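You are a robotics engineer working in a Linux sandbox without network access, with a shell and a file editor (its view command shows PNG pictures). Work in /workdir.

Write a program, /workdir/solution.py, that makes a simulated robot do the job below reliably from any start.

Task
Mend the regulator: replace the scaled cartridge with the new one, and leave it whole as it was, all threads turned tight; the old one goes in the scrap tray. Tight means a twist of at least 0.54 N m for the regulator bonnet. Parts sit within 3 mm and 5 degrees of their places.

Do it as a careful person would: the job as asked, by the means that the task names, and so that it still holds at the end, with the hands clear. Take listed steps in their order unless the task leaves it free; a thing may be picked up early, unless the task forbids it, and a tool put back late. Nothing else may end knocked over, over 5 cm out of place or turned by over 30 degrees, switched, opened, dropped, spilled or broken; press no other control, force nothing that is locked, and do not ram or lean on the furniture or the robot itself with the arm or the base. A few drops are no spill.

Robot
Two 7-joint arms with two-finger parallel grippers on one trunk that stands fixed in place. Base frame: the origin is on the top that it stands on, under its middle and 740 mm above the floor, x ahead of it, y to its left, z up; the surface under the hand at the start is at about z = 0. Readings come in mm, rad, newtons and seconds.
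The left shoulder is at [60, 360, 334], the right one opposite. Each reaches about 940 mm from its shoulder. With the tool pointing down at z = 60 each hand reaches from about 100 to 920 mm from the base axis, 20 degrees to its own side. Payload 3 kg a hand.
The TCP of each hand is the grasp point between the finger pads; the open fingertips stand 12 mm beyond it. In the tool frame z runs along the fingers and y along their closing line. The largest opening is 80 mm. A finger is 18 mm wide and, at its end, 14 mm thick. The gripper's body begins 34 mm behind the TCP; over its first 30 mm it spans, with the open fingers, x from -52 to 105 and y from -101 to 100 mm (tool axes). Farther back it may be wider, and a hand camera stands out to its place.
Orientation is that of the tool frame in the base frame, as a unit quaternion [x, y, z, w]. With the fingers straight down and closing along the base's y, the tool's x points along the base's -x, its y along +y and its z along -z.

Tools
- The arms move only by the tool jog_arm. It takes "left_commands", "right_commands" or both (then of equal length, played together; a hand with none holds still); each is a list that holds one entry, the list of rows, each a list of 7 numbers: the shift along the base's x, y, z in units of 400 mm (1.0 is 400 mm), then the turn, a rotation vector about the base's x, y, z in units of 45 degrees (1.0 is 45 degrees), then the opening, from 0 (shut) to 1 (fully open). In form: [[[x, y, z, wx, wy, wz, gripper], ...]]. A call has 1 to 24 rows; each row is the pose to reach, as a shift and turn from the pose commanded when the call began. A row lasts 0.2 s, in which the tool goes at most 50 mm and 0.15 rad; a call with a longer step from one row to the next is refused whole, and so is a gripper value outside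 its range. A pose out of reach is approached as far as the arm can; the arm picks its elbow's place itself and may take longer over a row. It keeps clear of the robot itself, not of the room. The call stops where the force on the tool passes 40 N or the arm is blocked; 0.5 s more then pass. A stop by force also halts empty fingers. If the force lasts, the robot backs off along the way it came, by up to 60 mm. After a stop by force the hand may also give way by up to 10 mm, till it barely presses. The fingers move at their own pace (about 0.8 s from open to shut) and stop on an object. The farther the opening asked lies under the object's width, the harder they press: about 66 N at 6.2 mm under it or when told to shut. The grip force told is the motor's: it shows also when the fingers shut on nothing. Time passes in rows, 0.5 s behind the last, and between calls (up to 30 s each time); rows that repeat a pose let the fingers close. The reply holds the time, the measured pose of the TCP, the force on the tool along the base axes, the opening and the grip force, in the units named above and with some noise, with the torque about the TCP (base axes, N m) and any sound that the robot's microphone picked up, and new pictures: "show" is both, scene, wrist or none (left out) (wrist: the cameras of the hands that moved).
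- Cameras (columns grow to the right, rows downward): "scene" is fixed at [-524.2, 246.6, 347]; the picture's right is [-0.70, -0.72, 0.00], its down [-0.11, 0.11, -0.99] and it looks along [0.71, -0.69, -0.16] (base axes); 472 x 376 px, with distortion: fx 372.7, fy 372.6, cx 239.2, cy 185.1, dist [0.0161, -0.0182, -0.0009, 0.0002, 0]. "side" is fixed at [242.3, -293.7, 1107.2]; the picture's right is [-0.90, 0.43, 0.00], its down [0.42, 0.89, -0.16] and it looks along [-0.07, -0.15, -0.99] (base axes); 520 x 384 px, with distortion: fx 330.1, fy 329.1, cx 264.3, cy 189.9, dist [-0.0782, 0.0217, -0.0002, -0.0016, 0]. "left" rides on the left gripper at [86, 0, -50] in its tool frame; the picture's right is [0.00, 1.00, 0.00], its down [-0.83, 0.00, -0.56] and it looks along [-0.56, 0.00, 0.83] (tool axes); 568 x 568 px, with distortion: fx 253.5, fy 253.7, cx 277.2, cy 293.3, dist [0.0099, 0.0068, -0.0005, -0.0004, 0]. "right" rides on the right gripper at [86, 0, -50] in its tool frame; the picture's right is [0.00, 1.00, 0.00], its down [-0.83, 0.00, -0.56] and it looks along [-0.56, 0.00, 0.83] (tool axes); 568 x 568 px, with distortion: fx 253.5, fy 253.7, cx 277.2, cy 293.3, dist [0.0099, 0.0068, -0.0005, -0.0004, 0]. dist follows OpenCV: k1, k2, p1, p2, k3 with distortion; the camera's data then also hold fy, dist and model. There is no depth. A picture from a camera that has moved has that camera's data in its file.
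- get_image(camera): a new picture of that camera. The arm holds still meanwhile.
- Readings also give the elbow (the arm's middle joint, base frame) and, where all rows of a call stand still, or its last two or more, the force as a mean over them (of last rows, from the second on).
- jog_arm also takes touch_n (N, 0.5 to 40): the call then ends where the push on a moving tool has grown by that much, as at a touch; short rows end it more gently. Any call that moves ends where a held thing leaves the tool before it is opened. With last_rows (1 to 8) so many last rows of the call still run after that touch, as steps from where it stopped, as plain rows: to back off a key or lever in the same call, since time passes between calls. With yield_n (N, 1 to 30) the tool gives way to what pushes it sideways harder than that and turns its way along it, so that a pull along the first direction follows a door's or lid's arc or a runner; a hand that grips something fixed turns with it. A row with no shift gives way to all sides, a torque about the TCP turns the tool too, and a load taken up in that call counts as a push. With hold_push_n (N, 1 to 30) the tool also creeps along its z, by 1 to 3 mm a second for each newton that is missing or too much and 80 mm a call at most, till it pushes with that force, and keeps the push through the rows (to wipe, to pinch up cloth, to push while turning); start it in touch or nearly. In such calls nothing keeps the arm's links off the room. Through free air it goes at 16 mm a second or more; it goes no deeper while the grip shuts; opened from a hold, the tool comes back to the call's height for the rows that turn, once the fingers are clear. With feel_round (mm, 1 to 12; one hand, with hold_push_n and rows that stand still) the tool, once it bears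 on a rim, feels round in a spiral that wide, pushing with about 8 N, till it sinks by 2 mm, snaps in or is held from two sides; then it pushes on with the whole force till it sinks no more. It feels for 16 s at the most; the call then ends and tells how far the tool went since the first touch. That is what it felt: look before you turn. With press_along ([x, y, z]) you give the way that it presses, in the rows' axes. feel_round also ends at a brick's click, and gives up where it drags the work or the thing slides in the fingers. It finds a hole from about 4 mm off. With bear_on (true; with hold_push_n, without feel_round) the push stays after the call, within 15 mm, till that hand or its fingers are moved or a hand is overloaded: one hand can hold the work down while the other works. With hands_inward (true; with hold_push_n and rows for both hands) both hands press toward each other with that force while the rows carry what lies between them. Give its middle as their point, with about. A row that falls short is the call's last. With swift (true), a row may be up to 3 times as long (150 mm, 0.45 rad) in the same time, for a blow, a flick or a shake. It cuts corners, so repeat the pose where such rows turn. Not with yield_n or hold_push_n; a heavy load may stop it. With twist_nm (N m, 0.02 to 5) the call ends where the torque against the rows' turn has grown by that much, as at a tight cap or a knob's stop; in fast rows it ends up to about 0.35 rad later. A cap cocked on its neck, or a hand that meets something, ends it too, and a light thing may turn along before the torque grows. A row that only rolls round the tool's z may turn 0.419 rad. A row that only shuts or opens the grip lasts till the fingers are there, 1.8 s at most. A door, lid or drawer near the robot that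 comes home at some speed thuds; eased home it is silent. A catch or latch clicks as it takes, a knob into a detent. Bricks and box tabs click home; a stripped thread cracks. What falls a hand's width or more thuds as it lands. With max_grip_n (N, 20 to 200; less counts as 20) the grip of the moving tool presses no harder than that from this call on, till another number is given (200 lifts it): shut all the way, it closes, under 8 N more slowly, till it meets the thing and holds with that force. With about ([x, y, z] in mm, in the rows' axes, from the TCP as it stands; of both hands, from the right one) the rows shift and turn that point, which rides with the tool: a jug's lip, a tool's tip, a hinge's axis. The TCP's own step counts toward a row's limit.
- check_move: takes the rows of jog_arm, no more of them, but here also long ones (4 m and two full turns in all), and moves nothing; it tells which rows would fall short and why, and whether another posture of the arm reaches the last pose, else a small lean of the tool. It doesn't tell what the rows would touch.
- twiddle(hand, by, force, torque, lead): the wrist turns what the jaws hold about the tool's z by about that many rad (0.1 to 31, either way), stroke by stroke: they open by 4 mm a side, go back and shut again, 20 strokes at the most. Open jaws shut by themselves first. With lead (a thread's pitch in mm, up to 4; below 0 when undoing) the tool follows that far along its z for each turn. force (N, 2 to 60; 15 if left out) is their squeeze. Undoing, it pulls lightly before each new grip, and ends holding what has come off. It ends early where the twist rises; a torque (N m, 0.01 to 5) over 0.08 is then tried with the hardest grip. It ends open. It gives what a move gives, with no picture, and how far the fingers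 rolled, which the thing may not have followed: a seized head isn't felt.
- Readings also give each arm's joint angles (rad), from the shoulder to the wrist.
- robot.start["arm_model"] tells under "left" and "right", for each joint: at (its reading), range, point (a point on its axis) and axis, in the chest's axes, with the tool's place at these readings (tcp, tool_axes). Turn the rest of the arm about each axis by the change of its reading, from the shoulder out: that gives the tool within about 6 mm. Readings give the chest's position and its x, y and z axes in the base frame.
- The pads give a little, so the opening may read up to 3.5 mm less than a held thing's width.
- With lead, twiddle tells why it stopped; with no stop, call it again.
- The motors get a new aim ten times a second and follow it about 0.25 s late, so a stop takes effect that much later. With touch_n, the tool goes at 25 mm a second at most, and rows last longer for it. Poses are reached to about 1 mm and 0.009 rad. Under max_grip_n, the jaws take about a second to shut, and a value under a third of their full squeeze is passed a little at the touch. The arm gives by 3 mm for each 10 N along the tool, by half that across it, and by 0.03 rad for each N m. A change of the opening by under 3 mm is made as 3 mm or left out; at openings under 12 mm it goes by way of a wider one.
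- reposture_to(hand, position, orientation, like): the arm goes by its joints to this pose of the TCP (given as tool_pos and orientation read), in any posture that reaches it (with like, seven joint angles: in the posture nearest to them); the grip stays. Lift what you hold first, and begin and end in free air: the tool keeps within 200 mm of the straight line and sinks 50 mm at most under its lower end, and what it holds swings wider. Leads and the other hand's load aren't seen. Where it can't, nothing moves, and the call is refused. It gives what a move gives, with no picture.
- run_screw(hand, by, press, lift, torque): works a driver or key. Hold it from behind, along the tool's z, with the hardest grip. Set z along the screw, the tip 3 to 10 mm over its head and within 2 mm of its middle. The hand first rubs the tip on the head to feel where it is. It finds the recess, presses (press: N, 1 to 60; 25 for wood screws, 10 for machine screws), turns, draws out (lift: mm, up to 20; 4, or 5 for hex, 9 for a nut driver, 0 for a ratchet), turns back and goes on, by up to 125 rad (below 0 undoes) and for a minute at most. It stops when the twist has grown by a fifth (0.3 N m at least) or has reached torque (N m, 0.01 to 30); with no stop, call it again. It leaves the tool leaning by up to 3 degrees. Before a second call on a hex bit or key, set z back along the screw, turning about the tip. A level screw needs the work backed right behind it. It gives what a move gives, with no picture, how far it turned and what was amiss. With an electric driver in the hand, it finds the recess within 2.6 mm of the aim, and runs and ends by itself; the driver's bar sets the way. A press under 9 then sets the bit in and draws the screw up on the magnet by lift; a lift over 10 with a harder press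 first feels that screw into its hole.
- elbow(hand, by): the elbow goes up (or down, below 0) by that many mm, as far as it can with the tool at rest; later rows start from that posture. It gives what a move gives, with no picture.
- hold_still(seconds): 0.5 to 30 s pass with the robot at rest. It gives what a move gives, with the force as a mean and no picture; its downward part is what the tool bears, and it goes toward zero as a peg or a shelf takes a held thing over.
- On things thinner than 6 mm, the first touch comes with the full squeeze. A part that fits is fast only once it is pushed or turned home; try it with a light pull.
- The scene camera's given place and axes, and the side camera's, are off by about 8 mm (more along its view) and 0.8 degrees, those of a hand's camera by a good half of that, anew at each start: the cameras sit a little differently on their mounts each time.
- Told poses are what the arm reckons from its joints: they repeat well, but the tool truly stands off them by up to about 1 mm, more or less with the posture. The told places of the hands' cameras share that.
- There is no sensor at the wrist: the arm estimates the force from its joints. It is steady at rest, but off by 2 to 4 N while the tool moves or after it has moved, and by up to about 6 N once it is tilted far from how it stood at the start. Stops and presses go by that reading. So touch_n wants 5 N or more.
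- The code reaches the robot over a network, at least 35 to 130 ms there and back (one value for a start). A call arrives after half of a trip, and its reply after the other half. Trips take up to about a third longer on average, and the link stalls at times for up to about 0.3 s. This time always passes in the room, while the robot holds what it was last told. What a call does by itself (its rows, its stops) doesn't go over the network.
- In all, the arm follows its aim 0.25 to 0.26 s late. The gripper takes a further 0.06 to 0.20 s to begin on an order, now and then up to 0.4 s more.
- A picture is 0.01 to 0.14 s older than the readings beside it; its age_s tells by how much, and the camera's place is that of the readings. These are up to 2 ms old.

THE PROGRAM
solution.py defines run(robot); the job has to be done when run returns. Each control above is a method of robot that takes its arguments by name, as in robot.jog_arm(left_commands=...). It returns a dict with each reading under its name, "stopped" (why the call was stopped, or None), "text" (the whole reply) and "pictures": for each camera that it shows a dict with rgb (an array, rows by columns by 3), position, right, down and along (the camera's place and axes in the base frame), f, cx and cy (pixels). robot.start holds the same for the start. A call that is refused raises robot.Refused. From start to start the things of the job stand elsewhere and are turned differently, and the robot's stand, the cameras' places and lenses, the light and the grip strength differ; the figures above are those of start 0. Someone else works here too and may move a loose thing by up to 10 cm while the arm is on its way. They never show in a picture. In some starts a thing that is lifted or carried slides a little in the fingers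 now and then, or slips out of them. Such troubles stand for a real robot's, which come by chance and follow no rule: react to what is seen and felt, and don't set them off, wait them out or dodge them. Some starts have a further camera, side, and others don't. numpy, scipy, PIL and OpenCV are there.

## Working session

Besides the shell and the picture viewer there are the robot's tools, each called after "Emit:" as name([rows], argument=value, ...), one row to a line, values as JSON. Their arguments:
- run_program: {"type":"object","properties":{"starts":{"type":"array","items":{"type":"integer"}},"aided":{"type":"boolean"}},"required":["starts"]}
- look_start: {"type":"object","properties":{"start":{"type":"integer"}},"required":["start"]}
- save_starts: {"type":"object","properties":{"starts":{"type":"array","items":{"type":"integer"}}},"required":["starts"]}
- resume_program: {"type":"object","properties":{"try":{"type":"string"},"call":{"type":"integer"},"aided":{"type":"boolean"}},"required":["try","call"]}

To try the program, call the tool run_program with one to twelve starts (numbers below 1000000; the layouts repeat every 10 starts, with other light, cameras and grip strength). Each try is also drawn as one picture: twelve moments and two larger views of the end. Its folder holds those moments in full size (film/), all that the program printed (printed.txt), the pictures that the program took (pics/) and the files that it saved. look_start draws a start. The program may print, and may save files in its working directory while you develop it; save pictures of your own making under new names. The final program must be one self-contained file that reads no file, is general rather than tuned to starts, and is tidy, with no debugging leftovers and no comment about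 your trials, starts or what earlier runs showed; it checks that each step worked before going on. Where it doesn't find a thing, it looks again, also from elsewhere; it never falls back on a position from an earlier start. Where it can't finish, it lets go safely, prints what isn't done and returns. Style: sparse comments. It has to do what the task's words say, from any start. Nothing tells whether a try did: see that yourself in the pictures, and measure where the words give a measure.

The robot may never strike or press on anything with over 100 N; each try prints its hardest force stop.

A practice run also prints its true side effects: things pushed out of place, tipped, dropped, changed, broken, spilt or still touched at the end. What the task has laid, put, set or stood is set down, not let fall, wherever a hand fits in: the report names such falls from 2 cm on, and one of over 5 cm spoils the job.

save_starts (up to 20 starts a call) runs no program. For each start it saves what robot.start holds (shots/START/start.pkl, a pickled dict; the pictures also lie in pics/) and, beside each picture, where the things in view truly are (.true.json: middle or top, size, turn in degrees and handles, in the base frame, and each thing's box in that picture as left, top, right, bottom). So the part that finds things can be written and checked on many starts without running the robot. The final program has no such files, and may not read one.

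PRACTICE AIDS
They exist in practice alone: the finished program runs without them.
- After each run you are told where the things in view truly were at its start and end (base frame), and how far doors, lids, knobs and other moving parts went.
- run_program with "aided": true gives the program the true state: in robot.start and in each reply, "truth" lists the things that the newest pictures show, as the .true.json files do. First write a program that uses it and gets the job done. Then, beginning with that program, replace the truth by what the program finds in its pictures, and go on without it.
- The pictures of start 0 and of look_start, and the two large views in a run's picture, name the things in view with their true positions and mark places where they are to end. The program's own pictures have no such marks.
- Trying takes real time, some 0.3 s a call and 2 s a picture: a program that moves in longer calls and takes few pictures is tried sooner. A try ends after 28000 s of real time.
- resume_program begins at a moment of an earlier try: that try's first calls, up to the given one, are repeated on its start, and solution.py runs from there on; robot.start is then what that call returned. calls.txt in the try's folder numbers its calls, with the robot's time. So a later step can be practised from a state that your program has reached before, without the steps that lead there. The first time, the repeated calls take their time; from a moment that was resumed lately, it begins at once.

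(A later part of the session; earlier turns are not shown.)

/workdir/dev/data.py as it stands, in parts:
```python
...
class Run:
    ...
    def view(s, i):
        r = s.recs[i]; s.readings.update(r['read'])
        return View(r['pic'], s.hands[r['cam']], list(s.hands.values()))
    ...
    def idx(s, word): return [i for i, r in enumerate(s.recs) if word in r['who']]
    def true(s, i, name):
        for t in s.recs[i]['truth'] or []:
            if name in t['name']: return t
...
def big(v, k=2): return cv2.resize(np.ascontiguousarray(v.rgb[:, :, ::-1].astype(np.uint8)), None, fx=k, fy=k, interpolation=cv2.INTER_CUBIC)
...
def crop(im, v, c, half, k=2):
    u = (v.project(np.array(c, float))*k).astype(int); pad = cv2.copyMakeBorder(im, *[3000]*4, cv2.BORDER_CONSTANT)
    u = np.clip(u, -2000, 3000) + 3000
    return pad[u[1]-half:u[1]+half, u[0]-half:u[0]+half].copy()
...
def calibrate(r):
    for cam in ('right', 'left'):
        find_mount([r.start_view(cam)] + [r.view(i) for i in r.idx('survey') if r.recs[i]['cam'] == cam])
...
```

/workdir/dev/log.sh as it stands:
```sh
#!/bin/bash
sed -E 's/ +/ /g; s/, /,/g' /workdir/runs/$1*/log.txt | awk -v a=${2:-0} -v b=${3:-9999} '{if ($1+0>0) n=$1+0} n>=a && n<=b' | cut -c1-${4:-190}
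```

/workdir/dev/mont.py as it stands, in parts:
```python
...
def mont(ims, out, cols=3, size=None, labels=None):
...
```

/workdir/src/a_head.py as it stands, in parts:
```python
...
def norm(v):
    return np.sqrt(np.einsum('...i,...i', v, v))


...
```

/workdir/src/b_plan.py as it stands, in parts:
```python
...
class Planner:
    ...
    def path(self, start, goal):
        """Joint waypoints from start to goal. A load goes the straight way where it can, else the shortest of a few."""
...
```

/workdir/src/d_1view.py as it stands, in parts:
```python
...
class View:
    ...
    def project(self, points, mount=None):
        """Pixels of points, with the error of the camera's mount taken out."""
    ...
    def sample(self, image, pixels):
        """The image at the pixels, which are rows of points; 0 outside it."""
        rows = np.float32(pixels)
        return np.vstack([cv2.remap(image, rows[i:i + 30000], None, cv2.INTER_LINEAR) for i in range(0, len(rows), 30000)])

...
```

```bash
cd /workdir; for s in 54 40 49 45 47 25; do echo == $s; grep '^!!' runs/015_start$s/log.txt | cut -c1-190; done
```

```text
== 54
!! 81 INJECT spring [384.3  -7.3 255.6]
!! 82 k>visit>travel>_hs>_maybe ['heard: thud']
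!! 84 TROUBLE the spring slipped out of the fingers
!! 94 FIND spring [239.  35.  21.] 1.6 true [240.0, 34.0, 21.0] 0 n 94 rel [-60. 184.  21.]
!! 111 INJECT old cartridge [ 392.1 -352.9  215.5]
!! 112 d>visit>travel>_hs>_maybe ['heard: thud']
!! 114 TROUBLE the old cartridge slipped out of the fingers
!! 124 FIND old cartridge [ 399. -353.   28.] 1.6 true [399.0, -351.0, 28.0] 0 n 124 rel [  99. -201.   28.]
!! 133 rap_old>fetch>pick>_jr>go SLID scaled cartridge [-0.43  0.48 25.2 ] [-0.3   0.29 28.1 ] t 0
!! 163 INJECT new cartridge [ 381.7 -282.4  214.8]
!! 164 t>visit>travel>_hs>_maybe ['heard: thud']
!! 166 TROUBLE the new cartridge slipped out of the fingers
!! 178 FIND new cartridge [ 378. -270.   28.] 1.6 true [380.0, -270.0, 28.0] 0 n 178 rel [  80. -120.   28.]
!! 218 INJECT spring [239.7  35.7 215.8]
!! 219 t>visit>travel>_hs>_maybe ['heard: thud']
!! 221 TROUBLE the spring slipped out of the fingers
!! 231 FIND spring [264. -41.  21.] 1.6 true [266.0, -45.0, 27.0] 0 n 231 rel [-34. 105.  27.]
!! 243 fit>fetch>pick>_jr>go stopped in row 4 (left hand): the held thing left the tool; the commanded pose is now the measured one
!! 243 TROUBLE the spring slipped out of the fingers
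!! 323 TROUBLE the spring is not to be seen
!! 323 FIND spring None None true [266.0, -47.0, 27.0] 0 n 323 rel [-34. 103.  27.]
!! 343 FIND spring [265. -44.  21.] 1.6 true [266.0, -47.0, 27.0] 0 n 343 rel [-34. 103.  27.]
!! 353 fit>fetch>pick>_jr>go stopped in row 4 (left hand): the held thing left the tool; the commanded pose is now the measured one
!! 353 TROUBLE the spring slipped out of the fingers
!! 365 FIND spring [264. -39.  21.] 1.6 true [264.0, -42.0, 27.0] 0 n 365 rel [-36. 108.  27.]
!! 388 fit>release>open ['heard: thud']
!! END t1013 calls 463 cpu 122
== 40
!! 64 INJECT bonnet [375.3 -62.3 325.7]
!! 65 k>visit>travel>_hs>_maybe ['heard: thud']
!! 66 MOVED regulator bonnet [498.0, 16.0, 27.0] [499.  15.  22.] 103
!! 67 TROUBLE the bonnet slipped out of the fingers
!! 136 TROUBLE the bonnet is not to be seen
!! 136 FIND bonnet None None true [499.0, 15.0, 22.0] 103 n 136 rel [247. 216.  22.]
!! 205 TROUBLE the bonnet is not to be seen
!! 205 FIND bonnet None None true [499.0, 15.0, 22.0] 103 n 205 rel [247. 216.  22.]
!! PRINT Stopped, as the bonnet is not to be seen. Not done: take the bonnet off; take the spring out; put the old cartridge in the scrap tray; fit the new cartridge; fit the spring; screw t
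!! END t431 calls 205 cpu 77
== 49
!! 80 take_spring_out>pick stopped in row 14 (left hand): the held thing left the tool; the commanded pose is now the measured one
!! 80 TROUBLE the spring slipped out of the fingers
!! 97 INJECT spring [460.1 144.1 335. ]
!! 98 k>visit>travel>_hs>_maybe ['heard: thud']
!! 100 TROUBLE the spring slipped out of the fingers
!! 154 TROUBLE the spring is not to be seen
!! 154 FIND spring None None true [647.0, 227.0, 13.0] 90 n 154 rel [396. 427.  13.]
!! PRINT Stopped, as the spring is not to be seen. Not done: take the spring out; put the old cartridge in the scrap tray; fit the new cartridge; fit the spring; screw the bonnet on tight; m
!! END t346 calls 154 cpu 51
== 45
!! 103 INJECT old cartridge [301.  149.8 215.5]
!! 104 d>visit>travel>_hs>_maybe ['heard: thud']
!! 105 MOVED scaled cartridge [90.0, 45.0, 18.0] [165. -50.  18.] 80
!! 106 TROUBLE the old cartridge slipped out of the fingers
!! 122 FIND old cartridge [164. -52.  18.] 0.2 true [165.0, -50.0, 18.0] 80 n 122 rel [-136. -200.   18.]
!! 142 TROUBLE the scrap tray is not where it was
!! 194 INJECT new cartridge [356.1 -70.4 140.2]
!! 195 fit>fetch>pick>_jr>_maybe ['heard: thud']
!! 197 TROUBLE the new cartridge slipped out of the fingers
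!! 205 FIND new cartridge [371. -46.  28.] 1.6 true [371.0, -45.0, 28.0] 0 n 205 rel [  70. -195.   28.]
!! 236 MOVED regulator spring [192.0, 137.0, 21.0] [123. 119.  21.] 0
!! 237 TROUBLE the spring has been moved
!! 298 INJECT bonnet [239.6 -72.8 215. ]
!! 299 MOVED scaled cartridge [74.0, -147.0, 22.0] [  55. -152.   22.] 80
!! 299 MOVED scrap tray [73.0, -172.0, 4.0] [  72. -176.    4.] None
!! 299 t>visit>travel>_hs>_maybe ['heard: thud']
!! 300 MOVED regulator bonnet [149.0, -70.0, 23.0] [ 143. -239.   22.] 104
!! 300 MOVED scaled cartridge [55.0, -152.0, 22.0] [  58. -153.   22.] 80
!! 301 TROUBLE the bonnet slipped out of the fingers
!! 318 FIND bonnet [ 144. -238.   21.] -0.2 true [143.0, -239.0, 22.0] 104 n 318 rel [-159. -389.   22.]
!! 330 TROUBLE the fingers met something over the bonnet
!! 352 FIND bonnet [ 144. -236.   21.] -0.2 true [143.0, -239.0, 22.0] 104 n 352 rel [-159. -389.   22.]
!! 362 TROUBLE the fingers met something over the bonnet
!! 373 FIND bonnet [ 143. -237.   21.] -0.2 true [143.0, -239.0, 22.0] 104 n 373 rel [-159. -389.   22.]
!! 373 TROUBLE the bonnet is out of clear reach
!! 381 FIND bonnet [ 143. -238.   21.] -0.2 true [143.0, -239.0, 22.0] 104 n 381 rel [-159. -389.   22.]
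!! 381 TROUBLE the bonnet is out of clear reach
!! 390 FIND bonnet [ 144. -237.   21.] -0.2 true [143.0, -239.0, 22.0] 104 n 390 rel [-159. -389.   22.]
!! 403 TROUBLE the fingers met something over the bonnet
!! 423 FIND bonnet [ 143. -237.   21.] -0.2 true [143.0, -239.0, 22.0] 104 n 423 rel [-159. -389.   22.]
!! 433 TROUBLE the fingers met something over the bonnet
!! 443 FIND bonnet [ 144. -236.   21.] -0.2 true [143.0, -239.0, 22.0] 104 n 443 rel [-159. -389.   22.]
!! 443 TROUBLE the bonnet is out of clear reach
!! PRINT Stopped, as the bonnet is out of clear reach. Not done: screw the bonnet on tight; move the hands clear.
!! END t977 calls 443 cpu 150
== 47
!! 101 INJECT bonnet [ 99.8 -49.1 215.1]
!! 104 TROUBLE the bonnet slipped out of the fingers
!! 117 FIND bonnet [203.  15.  41.] 1.6 true [201.0, 15.0, 41.0] 0 n 117 rel [-102.  -65.   41.]
!! 124 INJECT spring [ 99.2 -49.3 215.1]
!! 125 k>visit>travel>_hs>_maybe ['heard: thud']
!! 127 TROUBLE the spring slipped out of the fingers
!! 136 FIND spring [137. -19.  12.] 0.0 true [133.0, -17.0, 18.0] 90 n 136 rel [-34. -33.  18.]
!! 145 INJECT old cartridge [ 99.5 -49.2 214.9]
!! 146 d>visit>travel>_hs>_maybe ['heard: thud']
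!! 147 MOVED scaled cartridge [311.0, -2.0, 18.0] [317.  19.  18.] 80
!! 148 TROUBLE the old cartridge slipped out of the fingers
!! 161 FIND old cartridge [318.  20.  18.] 0.2 true [317.0, 19.0, 18.0] 80 n 161 rel [-218.  -68.   18.]
!! 172 scrap_old>visit>travel>_hs REFUSED it found no way there; nothing moved
!! 175 scrap_old>visit>travel>_hs REFUSED it found no way there; nothing moved
!! 178 scrap_old>visit>travel>_hs REFUSED it found no way there; nothing moved
!! 204 INJECT new cartridge [246.9 -83.8 140. ]
!! 205 fit>fetch>pick>_jr>_maybe ['heard: thud']
!! 206 MOVED new cartridge [265.0, -175.0, 23.0] [ 264. -172.   18.] 80
!! 207 TROUBLE the new cartridge slipped out of the fingers
!! 222 FIND new cartridge [ 266. -170.   18.] 0.2 true [264.0, -172.0, 18.0] 80 n 222 rel [-165.  122.   18.]
!! 253 TROUBLE the spring is out of clear reach
!! 261 FIND spring [136. -19.  12.] 0.0 true [133.0, -17.0, 18.0] 90 n 261 rel [-34. -33.  18.]
!! 261 TROUBLE the spring is out of clear reach
!! 271 FIND spring [135. -19.  12.] 0.0 true [133.0, -17.0, 18.0] 90 n 271 rel [-34. -33.  18.]
!! 271 TROUBLE the spring is out of clear reach
!! 291 FIND spring [136. -18.  12.] 0.0 true [133.0, -17.0, 18.0] 90 n 291 rel [-34. -33.  18.]
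!! 291 TROUBLE the spring is out of clear reach
!! PRINT Stopped, as the spring is out of clear reach. Not done: fit the spring; screw the bonnet on tight; move the hands clear.
!! END t616 calls 291 cpu 89
== 25
!! 66 INJECT bonnet [300.  149.4 215.5]
!! 68 MOVED regulator bonnet [494.0, 458.0, 52.0] [473. 424.  41.] 0
!! 69 TROUBLE the bonnet slipped out of the fingers
!! 78 FIND bonnet [475. 423.  41.] 1.6 true [473.0, 424.0, 41.0] 0 n 78 rel [172. 275.  41.]
!! 89 INJECT spring [375.3 397.8 215.5]
!! 90 k>visit>travel>_hs>_maybe ['heard: thud, thud']
!! 92 TROUBLE the spring slipped out of the fingers
!! 95 MOVED regulator spring [301.0, 150.0, 99.0] [223. 457.  13.] 90
!! 100 FIND spring [225. 456.  12.] 0.0 true [223.0, 457.0, 13.0] 90 n 100 rel [-78. 307.  13.]
!! 108 INJECT old cartridge [300.8 149.4 139.9]
!! 111 TROUBLE the old cartridge slipped out of the fingers
!! 145 INJECT new cartridge [359.3 -70.2 214.9]
!! 146 t>visit>travel>_hs>_maybe ['heard: thud']
!! 147 MOVED new cartridge [361.0, 105.0, 19.0] [366. 106.  18.] 80
!! 148 TROUBLE the new cartridge slipped out of the fingers
!! 158 FIND new cartridge [367. 105.  18.] 0.2 true [366.0, 106.0, 18.0] 80 n 158 rel [ 65. -43.  18.]
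!! 158 TROUBLE the new cartridge is out of clear reach
!! 171 FIND new cartridge [367. 105.  18.] 0.2 true [366.0, 106.0, 18.0] 80 n 171 rel [ 65. -43.  18.]
!! 171 TROUBLE the new cartridge is out of clear reach
!! 184 FIND new cartridge [367. 105.  18.] 0.2 true [366.0, 106.0, 18.0] 80 n 184 rel [ 65. -43.  18.]
!! 184 TROUBLE the new cartridge is out of clear reach
!! 196 FIND new cartridge [367. 106.  18.] 0.2 true [366.0, 106.0, 18.0] 80 n 196 rel [ 65. -43.  18.]
!! 196 TROUBLE the new cartridge is out of clear reach
!! PRINT Stopped, as the new cartridge is out of clear reach. Not done: fit the new cartridge; fit the spring; screw the bonnet on tight; move the hands clear.
!! END t434 calls 196 cpu 70
```

```bash
cd /workdir; ls runs/015_start41 | head -20; ls runs/015_start41 | tail -8; for d in runs/01[0-4]_*; do n=$(grep -c 'slipped' $d/log.txt 2>/dev/null); if [ "${n:-0}" -gt 0 ]; then echo "== $d"; grep '^!!' $d/log.txt | grep -E 'slipped|left the tool|thud|END|PRINT' | cut -c1-130 | head -6; fi; done
```

```text
calls.txt
film
film.png
log.txt
p00.pkl
p01.pkl
p02.pkl
p03.pkl
p04.pkl
p05.pkl
p06.pkl
p07.pkl
p08.pkl
p09.pkl
p10.pkl
p11.pkl
p12.pkl
p13.pkl
p14.pkl
p15.pkl
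p52.pkl
p53.pkl
p54.pkl
p55.pkl
p56.pkl
pics
printed.txt
solution.py
== runs/011_start25
!! 132 fit_new>visit>travel stopped (right hand): the held thing left the tool; the commanded pose is now the measured one
!! 132 fit_new>visit>travel ['heard: thud']
!! EXC Lost('the new cartridge slipped out of the fingers') ['visit', 'travel', '<genexpr>', 'step', 'call']
== runs/012_start25
!! 79 e_spring_out>pick>rise>go stopped in row 3 (right hand): the held thing left the tool; the commanded pose is now the measure
!! 79 e_spring_out>pick>rise>go ['heard: thud']
!! 79 TROUBLE the spring slipped out of the fingers
!! 893 fit>fetch>pick>rise>go stopped in row 6 (right hand): the held thing left the tool; the commanded pose is now the measured 
!! 893 fit>fetch>pick>rise>go ['heard: thud']
!! 893 TROUBLE the new cartridge slipped out of the fingers
== runs/012_start40
!! 63 onnet_off>unscrew>rise>go stopped in row 4 (left hand): the held thing left the tool; the commanded pose is now the measured
!! 63 TROUBLE the bonnet slipped out of the fingers
!! PRINT Stopped, as the fingers met something over the old cartridge. Not done: put the old cartridge in the scrap tray; fit the 
!! END t301 calls 153 cpu 55
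== runs/012_start43
!! 999 fit>visit>travel stopped (right hand): the held thing left the tool; the commanded pose is now the measured one
!! 999 fit>visit>travel ['head pan, tilt: [-0.211, 1.124]', 'heard: thud']
!! 999 TROUBLE the new cartridge slipped out of the fingers
!! PRINT Stopped, as the right hand did not reach its aim. Not done: fit the new cartridge; fit the spring; screw the bonnet on ti
!! END t1380 calls 1046 cpu 49
== runs/012_start49
!! 378 fit>visit>travel stopped (right hand): the held thing left the tool; the commanded pose is now the measured one
!! 378 fit>visit>travel ['heard: thud, thud']
!! 378 TROUBLE the new cartridge slipped out of the fingers
!! PRINT Stopped, as the new cartridge does not go in. Not done: fit the new cartridge; fit the spring; screw the bonnet on tight;
!! END t1073 calls 799 cpu 54
== runs/013_start40
!! 188 fit>fetch>pick>rise>go stopped in row 5 (left hand): the held thing left the tool; the commanded pose is now the measured o
!! 188 TROUBLE the bonnet slipped out of the fingers
!! END t599 calls 269 cpu 33
== runs/013_start43
!! 98 scrap_old>visit>travel stopped (left hand): the held thing left the tool; the commanded pose is now the measured one
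!! 98 scrap_old>visit>travel ['heard: thud']
!! 98 TROUBLE the old cartridge slipped out of the fingers
!! PRINT Stopped, as the old cartridge is out of clear reach. Not done: put the old cartridge in the scrap tray; fit the new cartr
!! END t390 calls 148 cpu 105
== runs/014_start25
!! 158 fit>fetch>pick>rise>go stopped in row 4 (right hand): the held thing left the tool; the commanded pose is now the measured 
!! 158 TROUBLE the spring slipped out of the fingers
!! PRINT Stopped, as the spring is not to be seen. Not done: fit the spring; screw the bonnet on tight; move the hands clear.
!! END t3584 calls 1849 cpu 463
== runs/014_start43
!! 158 fit>visit>travel stopped (left hand): the held thing left the tool; the commanded pose is now the measured one
!! 158 fit>visit>travel ['heard: thud']
!! 158 TROUBLE the spring slipped out of the fingers
!! PRINT Stopped, as the spring is not to be seen. Not done: fit the spring; screw the bonnet on tight; move the hands clear.
!! END t2628 calls 1407 cpu 460
== runs/014_start54
!! 130 fit_new>fit>visit>travel stopped (left hand): the held thing left the tool; the commanded pose is now the measured one
!! 130 fit_new>fit>visit>travel ['heard: thud']
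!! 130 TROUBLE the new cartridge slipped out of the fingers
!! PRINT Stopped, as the new cartridge is out of clear reach. Not done: fit the new cartridge; fit the spring; screw the bonnet on
!! END t574 calls 226 cpu 197
== runs/014_start59
!! 132 fit>fetch>pick>rise>go stopped in row 6 (left hand): the held thing left the tool; the commanded pose is now the measured o
!! 132 fit>fetch>pick>rise>go ['heard: thud']
!! 132 TROUBLE the new cartridge slipped out of the fingers
!! END t644 calls 271 cpu 55
```

```bash
cd /workdir; cat /tmp/c9.py; cat /tmp/mock.py; cat dev/mont.py; cat dev/lay.py | head -30
```

```text
import sys; sys.path.insert(0,'/workdir/dev')
from data import *
for d,part in (('014_start43',SPRING),('014_start25',SPRING),('014_start54',NEW),('014_start59',NEW),('013_start43',OLD)):
    r=Run('/workdir/runs/'+d,30); b=rebuild(r); I=r.idx('find')[:12]; V=[r.view(i) for i in I]
    sync(r,I[-1],b,part); c=np.array(r.recs[I[-1]]['seen'][NAMES[part]]['centre']); print(d,c)
    f=lambda s,p: '%.2f %s %.0f'%(s,'U' if p.rise==UPRIGHT else 'L%d'%np.degrees(p.yaw),norm(middle(part,p)[:2]-c[:2])) if p else '-'
    print('  ',' | '.join(f(*b.seek(part,[v],c[:2],800,part.stances)) for v in V))
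    print('  ',' | '.join(f(*b.seek(part,[v,w],c[:2],80,part.stances)) for v,w in zip(V,V[1:])),flush=True)
# smoke test: replays the survey of an old run, then plans grasps of lying parts
import sys, os, glob, pickle, numpy as np
os.chdir('/tmp'); os.makedirs('mk',exist_ok=True); os.chdir('mk')
exec(open('/workdir/solution.py').read())
import time
def setup(d,more=()):
    d='/workdir/runs/'+d
    start=pickle.load(open(d+'/p00.pkl','rb'))
    class R:
        Refused=KeyError
        def __init__(s): s.start=start
    job=Job(R())
    def view(i):
        p=pickle.load(open(d+'/p%02d.pkl'%i,'rb')); job.hands[0].readings.update(p['read']); return View(p['pic'],job.hands[p['cam']=='left'],job.hands)
    job.views+=[view(i) for i in range(1,5)]
    for h in job.hands: h.rest=h.q
    SPY.append(type('S',(),{'n':0}))
    job.survey(); st,job.main=job.choose_main()
    job.pick=lambda *a: _print('   pick',a[0].name,'%.0f'%a[2].room,a[3][:6]); job.park=lambda *a: None
    for p in (BONNET,SPRING,OLD): job.bench.take(p)
    job.bench.note_clutter([view(i) for i in more])
    return job
def test(job,part,xy,yaw):
    t=time.time(); job.bench.put(part,Place(np.array(xy,float),yaw,*part.stances[1]))
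    try: r=job.fetch(part,at(job.bench.regulator,part.seat+part.hold)[None],['regulator'])[1].room
    except Trouble as e: r=e
    _print(part.name,xy,yaw,r,'%.1fs'%(time.time()-t)); job.bench.take(part)
if __name__=='__main__':
    job=setup('014_start54',(12,13,14)); test(job,NEW,(388.5,-422),3.27)
    job=setup('014_start43',(14,15,16)); test(job,SPRING,(475,218),0); test(job,SPRING,(451,218),np.pi); test(job,OLD,(478,80),0.2)
    test(job,SPRING,(331,120),1.57); test(job,SPRING,(271,150),1.0); test(job,NEW,(335,140),1.57);  test(job,NEW,(365,50),1.57); test(job,BONNET,(380,50),1.57)
    job=setup('014_start59',(12,13,14)); test(job,NEW,(310,-388),0.25)
import sys, cv2, numpy as np, pickle, os
def load(f):
    if f.endswith('.pkl'): return pickle.load(open(f,'rb'))['pic']['rgb'][:,:,::-1].copy()
    return cv2.imread(f)
def mont(ims, out, cols=3, size=None, labels=None):
    hs=max(i.shape[0] for i in ims); ws=max(i.shape[1] for i in ims)
    cells=[]
    for k,i in enumerate(ims):
        c=np.zeros((hs,ws,3),np.uint8); c[:i.shape[0],:i.shape[1]]=i
        if size: c=cv2.resize(c,(size,int(size*hs/ws)),interpolation=cv2.INTER_CUBIC if size>ws else cv2.INTER_AREA)
        if labels: cv2.putText(c,labels[k],(3,16),0,0.55,(0,255,255),1,cv2.LINE_AA)
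        cells.append(c)
    while len(cells)%cols: cells.append(np.zeros_like(cells[0]))
    cv2.imwrite(out,np.vstack([np.hstack(cells[i:i+cols]) for i in range(0,len(cells),cols)]))
if __name__=='__main__':
    out,cols,size=sys.argv[1],int(sys.argv[2]),int(sys.argv[3]); fs=sys.argv[4:]
    mont([load(f) for f in fs],out,cols,size or None,['/'.join(f.split('/')[-3:]).replace('/pics','')[-34:] for f in fs])
import numpy as np
LAY={0:((251,-200),(287,-401),(32,-604,-87),(517,-283,-71)),1:((301,-150),(194,-94),(115,-646,-89),(561,-161,-75)),2:((301,-200),(148,-189),(74,-704,-114),(495,-120,-80)),
3:((301,50),(165,62),(116,-109,89),(583,70,-90)),4:((301,-150),(382,-282),(169,-615,-129),(557,-92,-82)),5:((301,150),(358,-70),(73,-172,-96),(506,62,-90)),6:((201,150),(293,193),(64,-172,-81),(518,69,-91)),
7:((99,-50),(246,-85),(346,278,72),(-208,-52,94)),8:((251,-200),(270,-399),(68,-679,-69),(460,-60,-69)),9:((251,-200),(266,-399),(-7,-605,-108),(502,-213,-97))}
def lay(s):
    r,c,t,l=LAY[s%10]
    return np.array([*r,0 if l[0]>r[0] else np.pi]), np.array(c,float), np.array([*t[:2],np.radians(t[2])]), np.array([*l[:2],np.radians(l[2]+90)])
```

```bash
cd /workdir; cat > /tmp/d1.py <<'E'
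import sys; sys.path.insert(0,'/workdir/dev')
from data import *
ims={'new':[],'scaled':[]}; lab={'new':[],'scaled':[]}
for s in (25,41,42,43,44,45,46,47,48,54):
    r=Run('/workdir/runs/015_start%d'%s,70); calibrate(r); cnt={'new':0,'scaled':0}
    for i in range(len(r.recs)):
        if 'find' not in r.recs[i]['who']: continue
        for k in ims:
            t=r.true(i,k+' cartridge')
            if t and cnt[k]<3 and t['centre'][2]<35:
                c=np.array(t['centre']); cam=r.recs[i]['pic']['position']
                if norm(c-cam)<380:
                    v=r.view(i)
                    if v.sample(v.clear,v.project(c[None,None]))[0,0]>0.9:
                        ims[k].append(crop(big(v,3),v,c,90,3)); lab[k].append('%s%d p%d'%(k[0],s,i+1)); cnt[k]+=1
mont(ims['new'][:24]+ims['scaled'][:24],'/workdir/view/cart.png',8,None,lab['new'][:24]+lab['scaled'][:24])
E
python3 /tmp/d1.py
```

```text
(no output)
```

View /workdir/view/cart.png

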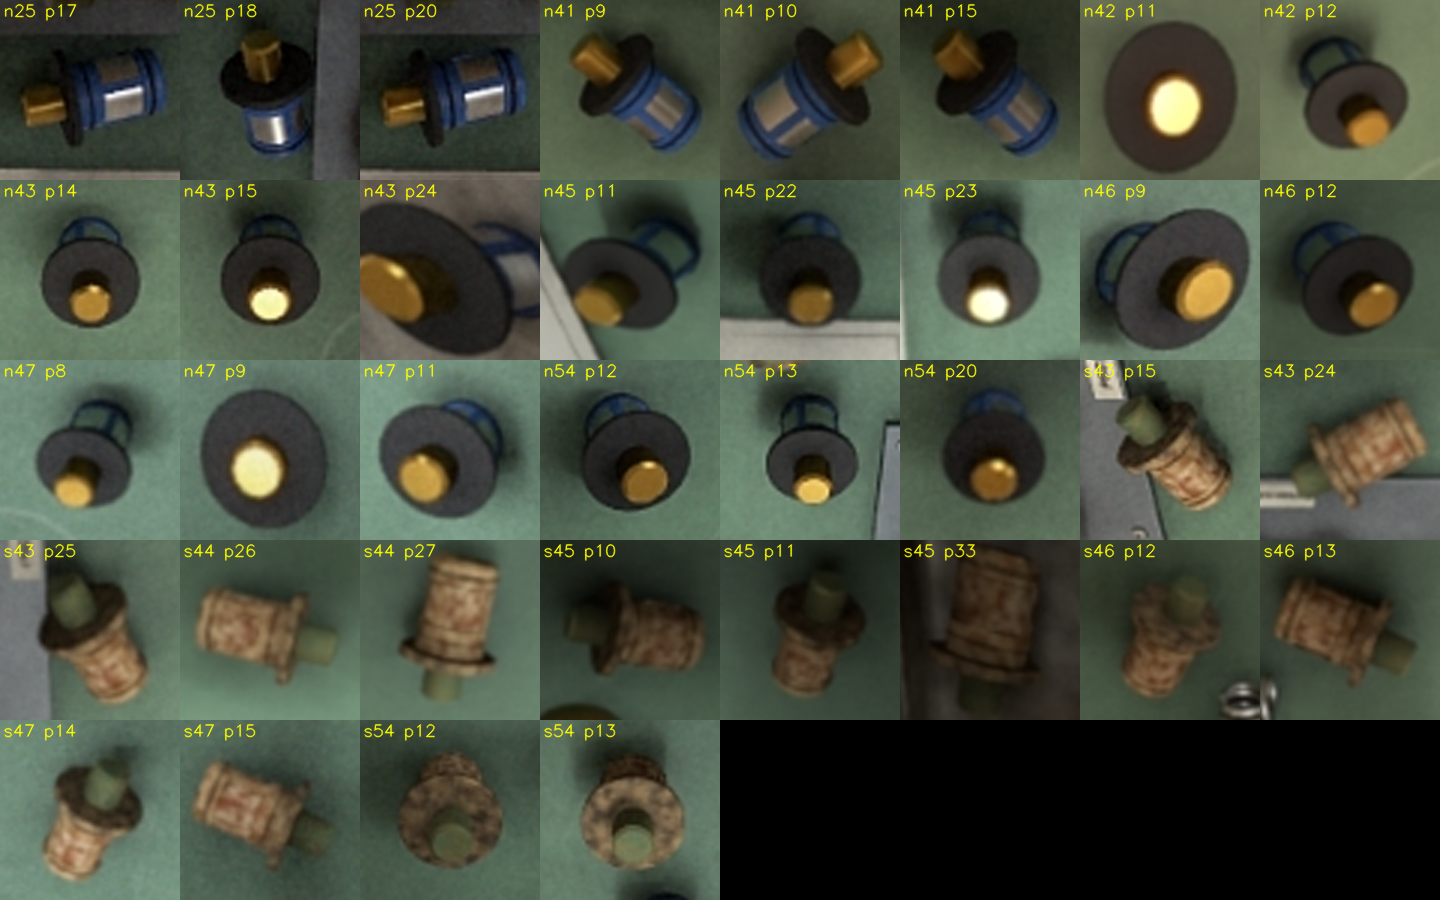

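```bash
cd /workdir; cat > /tmp/d2.py <<'E'
import sys; sys.path.insert(0,'/workdir/dev')
from data import *
ims=[];lab=[]
for s,c in ((40,(499,15,22)),(49,(647,227,13))):
    r=Run('/workdir/runs/015_start%d'%s,22); calibrate(r); c=np.array(c,float)
    for i in r.idx('find')[:12]:
        v=r.view(i); im=big(v,1); p=v.project(c).astype(int); cv2.circle(im,tuple(p),35,(0,0,255),1); ims.append(im); lab.append('%d p%d'%(s,i+1))
mont(ims,'/workdir/view/lost.png',6,330,lab)
E
python3 /tmp/d2.py; grep -A1 -E 'PIC' runs/015_start40/log.txt | grep find_part | head -16 | cut -c1-120;  grep -A1 -E 'PIC' runs/015_start49/log.txt | grep find_part | head -16| cut -c1-120
```

```text
   # find_part bonnet 0.98 [510.9   19.3    0.26  -0.21] true [499.0, 15.0, 22.0] 103 149.0
   # find_part bonnet 0.23 [511.9   18.3    0.26  -0.21] true [499.0, 15.0, 22.0] 103 149.0
   # find_part bonnet 0.15 [463.9   48.3    1.83  -0.21] true [499.0, 15.0, 22.0] 103 149.0
   # find_part bonnet 0.80 [513.9   24.3    0.33  -0.21] true [499.0, 15.0, 22.0] 103 149.0
   # find_part bonnet 0.24 [511.9   18.3    0.26  -0.21] true [499.0, 15.0, 22.0] 103 149.0
   # find_part bonnet 0.82 [516.9   18.3    0.26  -0.21] true [499.0, 15.0, 22.0] 103 149.0
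   # find_part bonnet 0.83 [515.9   24.3    0.33  -0.21] true [499.0, 15.0, 22.0] 103 149.0
   # find_part bonnet 0.02 [ 319.9  -555.7     0.26   -0.21] true [499.0, 15.0, 22.0] 103 149.0
   # find_part bonnet 1.00 [514.9   18.3    0.33  -0.21] true [499.0, 15.0, 22.0] 103 149.0
   # find_part bonnet 0.23 [683.9   -7.7    4.45  -0.21] true [499.0, 15.0, 22.0] 103 149.0
   # find_part bonnet 0.85 [509.9   22.3    0.33  -0.21] true [499.0, 15.0, 22.0] 103 149.0
   # find_part bonnet 0.10 [495.9   32.3    3.4   -0.21] true [499.0, 15.0, 22.0] 103 149.0
   # find_part bonnet 0.17 [516.9   28.3    0.26  -0.21] true [499.0, 15.0, 22.0] 103 149.0
   # find_part bonnet 0.89 [517.9   19.3    0.26  -0.21] true [499.0, 15.0, 22.0] 103 149.0
   # find_part bonnet 0.97 [509.9   18.3    0.26  -0.21] true [499.0, 15.0, 22.0] 103 149.0
   # find_part bonnet 0.22 [510.9   17.3    0.26  -0.21] true [499.0, 15.0, 22.0] 103 149.0
   # find_part spring 0.06 [ 221.6  -165.1     2.62    0.  ] true [647.0, 227.0, 13.0] 90 -67.0
   # find_part spring 0.00 None true [647.0, 227.0, 13.0] 90 -67.0
   # find_part spring 0.00 None true [647.0, 227.0, 13.0] 90 -67.0
   # find_part spring 0.53 [639.6  223.9    0.     1.57] true [647.0, 227.0, 13.0] 90 -67.0
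   # find_part spring 0.22 [ 218.6  -175.1     0.      1.57] true [647.0, 227.0, 13.0] 90 -67.0
   # find_part spring 0.00 None true [647.0, 227.0, 13.0] 90 -67.0
   # find_part spring 0.03 [657.6  210.9    6.02   0.  ] true [647.0, 227.0, 13.0] 90 -67.0
   # find_part spring 0.00 None true [647.0, 227.0, 13.0] 90 -67.0
   # find_part spring 0.00 None true [647.0, 227.0, 13.0] 90 -67.0
   # find_part spring 0.26 [644.6  224.9    0.     1.57] true [647.0, 227.0, 13.0] 90 -67.0
   # find_part spring 0.00 None true [647.0, 227.0, 13.0] 90 -67.0
   # find_part spring 0.07 [441.6    2.9    1.57   0.  ] true [647.0, 227.0, 13.0] 90 -67.0
```

View /workdir/view/lost.png

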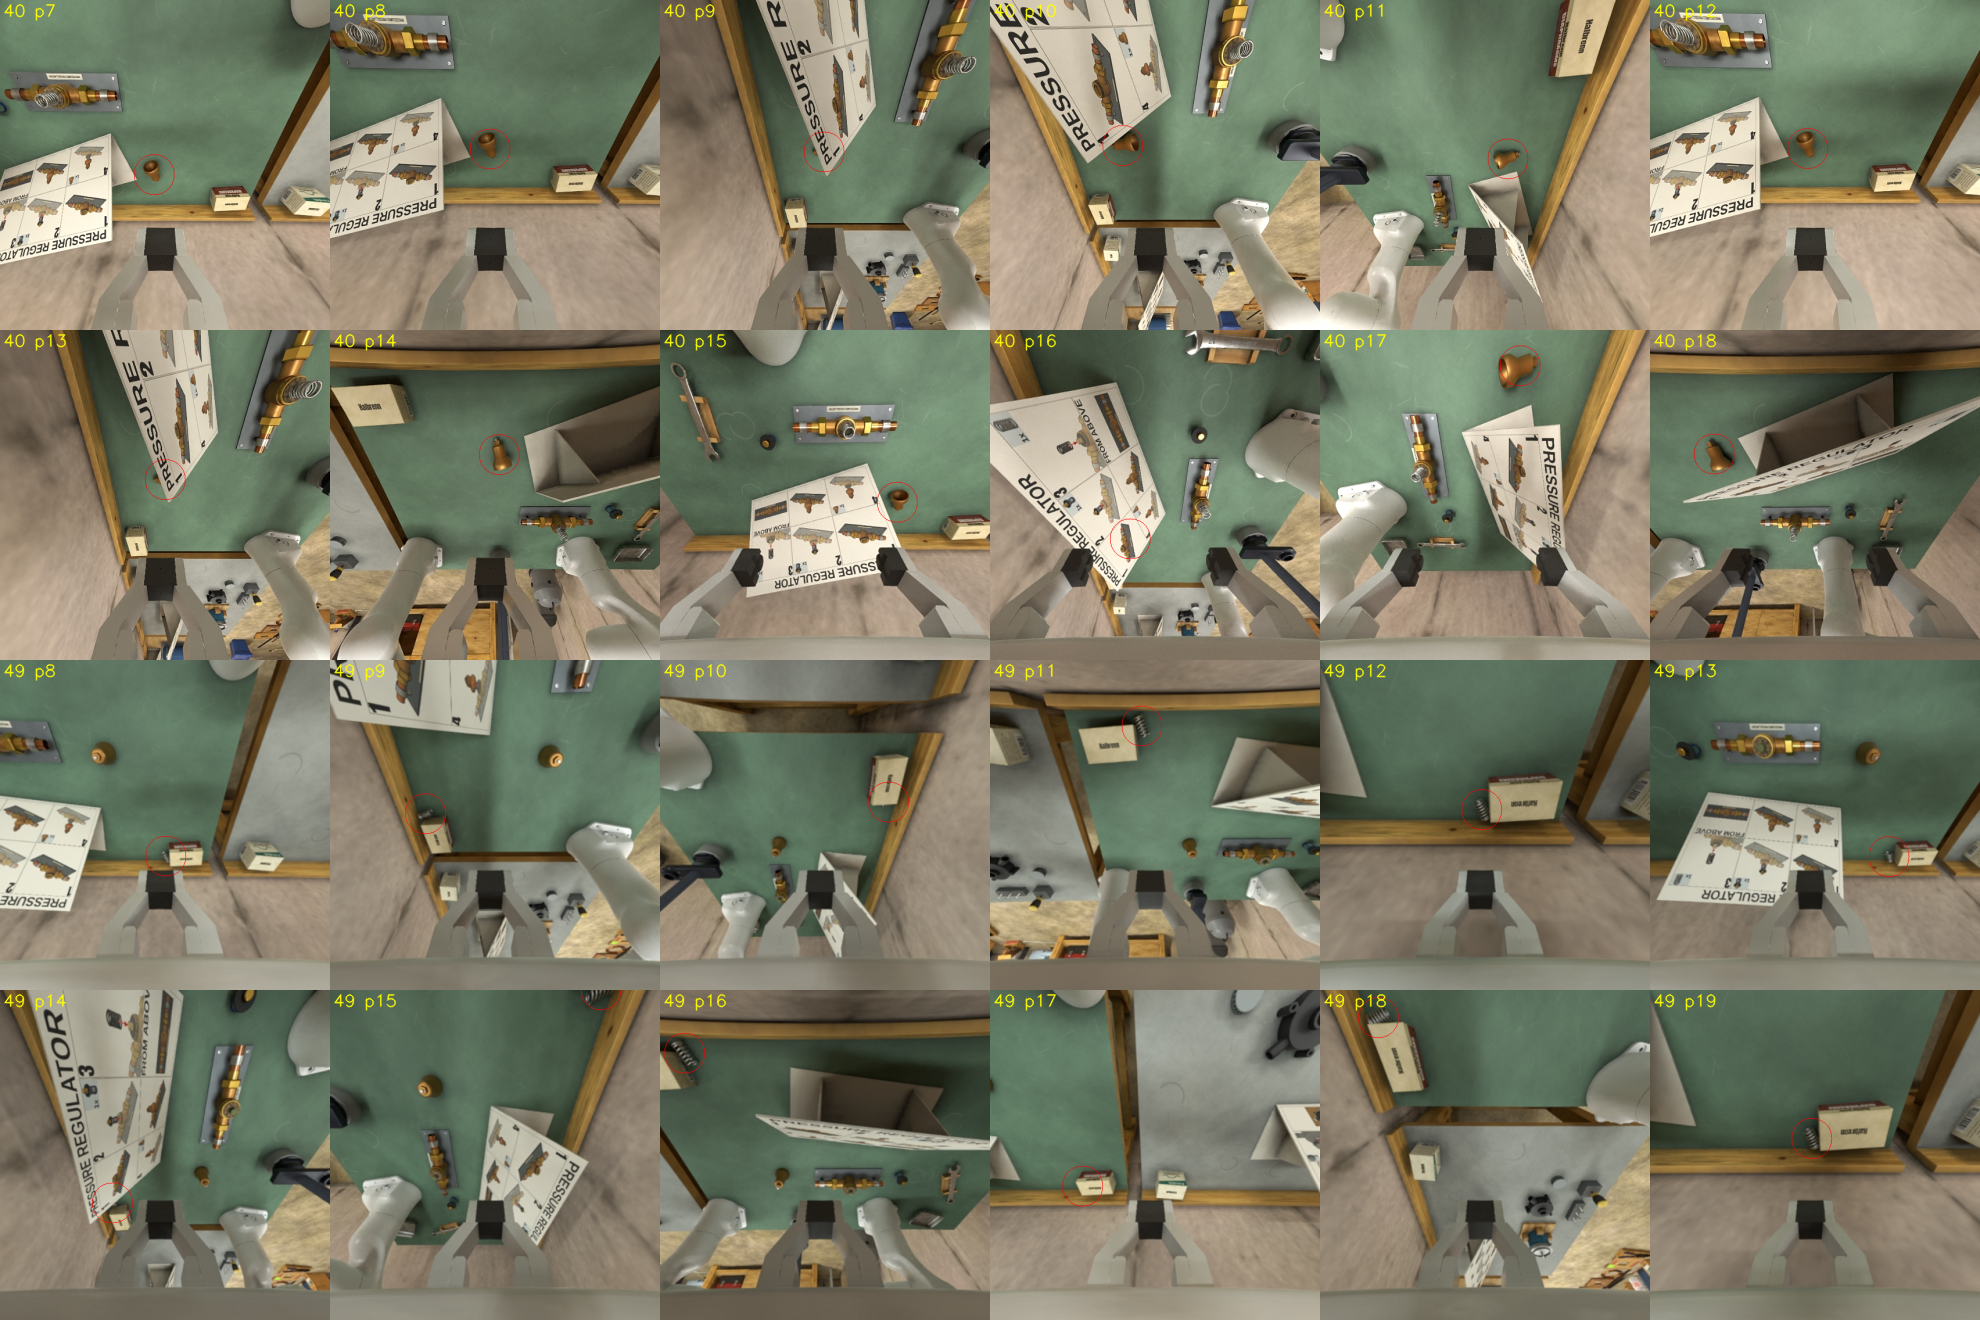

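```bash
cd /workdir; dev/log.sh 015_start54 231 244 170; echo ...; dev/log.sh 015_start54 366 392 170
```

```text
231 fit>recall>_jf>find PIC p28 
 # find_part spring 0.35 [263.7 -41.4 0. 1.57] true [266.0,-45.0,27.0] 0 -63.0
!! 231 FIND spring [264. -41. 21.] 1.6 true [266.0,-45.0,27.0] 0 n 231 rel [-34. 105. 27.]
 # station l [263.7 -41.4 33. ] yaw 2.83 lean 0.00 sweep 0.0 room 11
 # station l [ 300.23 -149.74 111. ] yaw 2.83 lean 0.00 sweep 0.0 room 97
 # station r [263.7 -41.4 33. ] yaw 2.84 lean 0.00 sweep 0.0 room 11
 # station r [ 300.23 -149.74 111. ] yaw 2.15 lean 0.00 sweep 0.0 room 35
 # station l [263.7 -41.4 34.85] yaw 2.93 lean 0.25 sweep 0.0 room 18
 # station l [ 300.23 -149.74 111. ] yaw 2.51 lean 0.25 sweep 0.0 room 97
 # station r [263.7 -41.4 34.85] yaw 2.93 lean 0.25 sweep 0.0 room 18
 # station r [ 300.23 -149.74 111. ] yaw 1.34 lean 0.25 sweep 0.0 room 50
 # station l [263.7 -41.4 35.36] yaw -0.16 lean -0.35 sweep 0.0 room 20
 # station l [ 300.23 -149.74 111. ] yaw 0.20 lean -0.35 sweep 0.0 room 74
232 fit>fetch>pick>approach>open l t516 cpu8.0 [272.7,-99.0,249.8] y90.2 F [-0.2,0.9,-1.9] T -0.05 g 47.9 
233 fetch>pick>approach>visit>travel>_hs l t518 [277.2,-90.9,279.0] y156.4 F [0.1,0.4,-0.6] T 0.16 g 47.9 dev 0.01 
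234 fetch>pick>approach>visit>travel>_hs l t520 [275.2,-80.0,282.5] y-138.4 F [-0.1,-0.1,-0.5] T 0.13 g 47.9 dev 0.02 
235 fetch>pick>approach>visit>travel>_hs l t523 [269.6,-65.2,259.4] y-72.0 F [-1.0,-0.2,0.1] T 0.2 g 47.9 dev 0.01 
236 fetch>pick>approach>visit>travel>_hs l t525 [263.8,-42.3,214.7] y-9.5 F [-0.3,-0.6,0.5] T 0.16 g 47.9 dev 0.07 
237 fit>fetch>pick>approach PIC p29 
 # find_part spring 0.43 [270.7 -43.4 0. 1.57] true [266.0,-45.0,27.0] 0 -63.0
 # trace [269.01 -45.21 0.19] 0.55
238 fetch>pick>approach>descend>go l t532 [269.0,-45.7,82.5] y-9.6 F [0.3,0.0,1.5] T 0.13 g 47.9 
239 fit>fetch>pick>approach PIC p30 
 # find_part spring 0.38 [270.01 -46.21 0. 1.57] true [266.0,-45.0,27.0] 0 -63.0
 # trace [269.11 -45.24 -0.02] 0.50
240 fetch>pick>approach>descend>go l t534 [269.1,-45.6,64.4] y-9.5 F [0.8,0.5,0.9] T 0.13 g 47.9 
241 fit>fetch>pick>approach>feel l t536 [268.9,-45.9,35.2] y-9.6 F [0.4,-0.7,1.1] T 0.3 g 47.9 
242 fit>fetch>pick>grip l t538 [268.9,-45.9,35.3] y-9.6 F [0.5,-0.5,1.3] T 0.3 g 25.1 [spring [6. 0. 7.] t0] 
!! 243 fit>fetch>pick>_jr>go stopped in row 4 (left hand): the held thing left the tool; the commanded pose is now the measured one
243 fit>fetch>pick>_jr>go l t539 [268.1,-45.7,139.6] y-9.7 F [0.3,-0.7,0.5] T 0.04 g 0.0 STOP
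!! 243 TROUBLE the spring slipped out of the fingers
244 recover>_jr>rise>go l t540 [268.2,-45.4,215.3] y-9.7 F [0.3,0.7,0.1] T -0.05 g 0.0 
 # station l [138.1 -45.7 400. ] yaw 0.00 lean 0.00 sweep 0.0 room 83
...
366 fit>fetch>pick>approach>open r t791 cpu6.2 [271.0,-688.3,439.3] y149.7 F [0.4,0.3,0.8] T -0.01 g 48.6 
367 pick>approach>visit>retire>travel>_hs l t794 [387.5,107.8,194.4] y112.8 F [-1.1,0.5,0.2] T 0.03 g 0.0 dev 0.01 
368 pick>approach>visit>retire>travel>_hs l t795 [409.4,281.9,339.0] y152.6 F [-1.6,0.6,-0.3] T -0.03 g 0.0 dev 0.04 
369 pick>approach>visit>retire>travel>_hs l t797 [407.9,494.9,410.8] y-144.3 F [-0.2,0.2,-0.6] T 0.21 g 0.0 dev 0.00 
370 pick>approach>visit>retire>travel>_hs l t799 [271.0,688.1,439.8] y-91.5 F [0.1,-0.1,0.5] T 0.1 g 0.0 dev 0.01 
371 fetch>pick>approach>visit>travel>_hs r t801 [463.5,-337.8,361.2] y158.4 F [-0.9,-1.0,-0.6] T 0.16 g 48.6 dev 0.01 
372 fetch>pick>approach>visit>travel>_hs r t803 [263.9,-38.8,214.6] y169.5 F [-0.5,-0.4,-0.1] T 0.25 g 48.6 dev 0.03 
373 fit>fetch>pick>approach PIC p57 
 # find_part spring 0.88 [264. -41.6 0. 1.57] true [264.0,-42.0,27.0] 0 -66.0
 # trace [262.96 -41.16 0.05] 0.89
374 fetch>pick>approach>descend>go r t810 [263.0,-41.2,82.1] y169.5 F [-0.8,-0.7,0.9] T 0.02 g 48.6 
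375 fit>fetch>pick>approach PIC p58 
 # find_part spring 0.79 [256.96 -40.16 0. 1.57] true [264.0,-42.0,27.0] 0 -66.0
 # trace [260.96 -41.11 0.02] 0.76
376 fetch>pick>approach>descend>go r t812 [261.0,-41.3,63.9] y169.5 F [-0.3,-0.8,1.4] T -0.03 g 48.6 
377 fit>fetch>pick>approach>feel r t814 [261.1,-41.0,34.3] y169.5 F [-1.2,-0.8,0.5] T 0.14 g 48.6 
378 fit>fetch>pick>grip r t816 [261.2,-41.0,34.7] y169.5 F [-1.5,-1.6,0.7] T 0.04 g 24.7 [spring [2. 0. 8.] t0] 
379 fit>fetch>pick>_jr>go r t818 [260.7,-41.8,139.9] y169.6 F [-0.4,-0.7,-1.5] T -0.1 g 24.7 [spring [ 1. -0. 8.] t0] 
380 fetch>pick>_jr>rise>go r t819 [260.8,-41.6,215.3] y169.6 F [-1.6,0.9,-0.7] T -0.02 g 24.7 [spring [ 1. -0. 8.] t0] 
381 fit>visit>travel>_hs r t821 [300.0,-150.3,215.0] y78.4 F [-0.8,1.1,-0.7] T 0.02 g 24.7 dev 0.03 [spring [2. 0. 9.] t0] 
382 fit>descend>go r t825 [300.2,-149.9,143.0] y78.2 F [1.1,-0.3,0.8] T 0.1 g 24.7 [spring [2. 0. 9.] t0] 
383 fit>go r t826 [300.2,-149.9,143.1] y78.2 F [1.0,0.0,0.8] T 0.09 g 24.7 [spring [1. 1. 9.] t0] 
384 fit>feel r t831 [300.3,-149.6,122.5] y78.2 F [-0.1,-1.0,3.8] T -0.13 g 24.7 [spring [ 1. -0. 8.] t0] 
385 fit>feel r t832 [300.3,-149.6,122.5] y78.2 F [0.5,-0.5,1.0] T -0.11 g 24.7 [spring [ 1. -0. 8.] t0] STOP
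386 fit>feel r t833 [300.3,-149.9,124.8] y78.2 F [0.5,0.1,-0.3] T -0.2 g 24.7 [spring [ 2. -1. 9.] t0] 
387 fit>feel r t835 [300.4,-149.7,122.6] y78.2 F [0.2,0.7,0.5] T -0.14 g 24.7 [spring [ 1. -0. 8.] t0] STOP
!! 388 fit>release>open ['heard: thud']
388 fit>release>open r t836 [300.4,-149.7,122.5] y78.2 F [0.3,0.6,0.3] T -0.14 g 48.6 
389 fit>_jr>rise>go r t838 [300.3,-149.8,214.9] y78.2 F [0.2,0.4,0.2] T -0.14 g 48.6 
 # station l [272.06 87.8 56. ] yaw -1.22 lean 0.00 sweep 0.0 room 28
 # station l [ 300.23 -149.74 127. ] yaw -2.23 lean 0.00 sweep 0.0 room 78
390 screw_on>fit>fetch>pick>approach>open l t841 cpu1.3 [270.7,688.4,440.0] y-91.5 F [-0.2,0.8,0.1] T 0.1 g 58.1 
391 pick>approach>visit>retire>travel>_hs r t843 [410.9,-289.8,308.9] y103.2 F [-0.8,1.2,-0.3] T -0.15 g 48.6 dev 0.00 
392 pick>approach>visit>retire>travel>_hs r t845 [408.8,-497.4,390.2] y126.9 F [-0.5,0.7,-0.4] T -0.24 g 48.6 dev 0.00 
```

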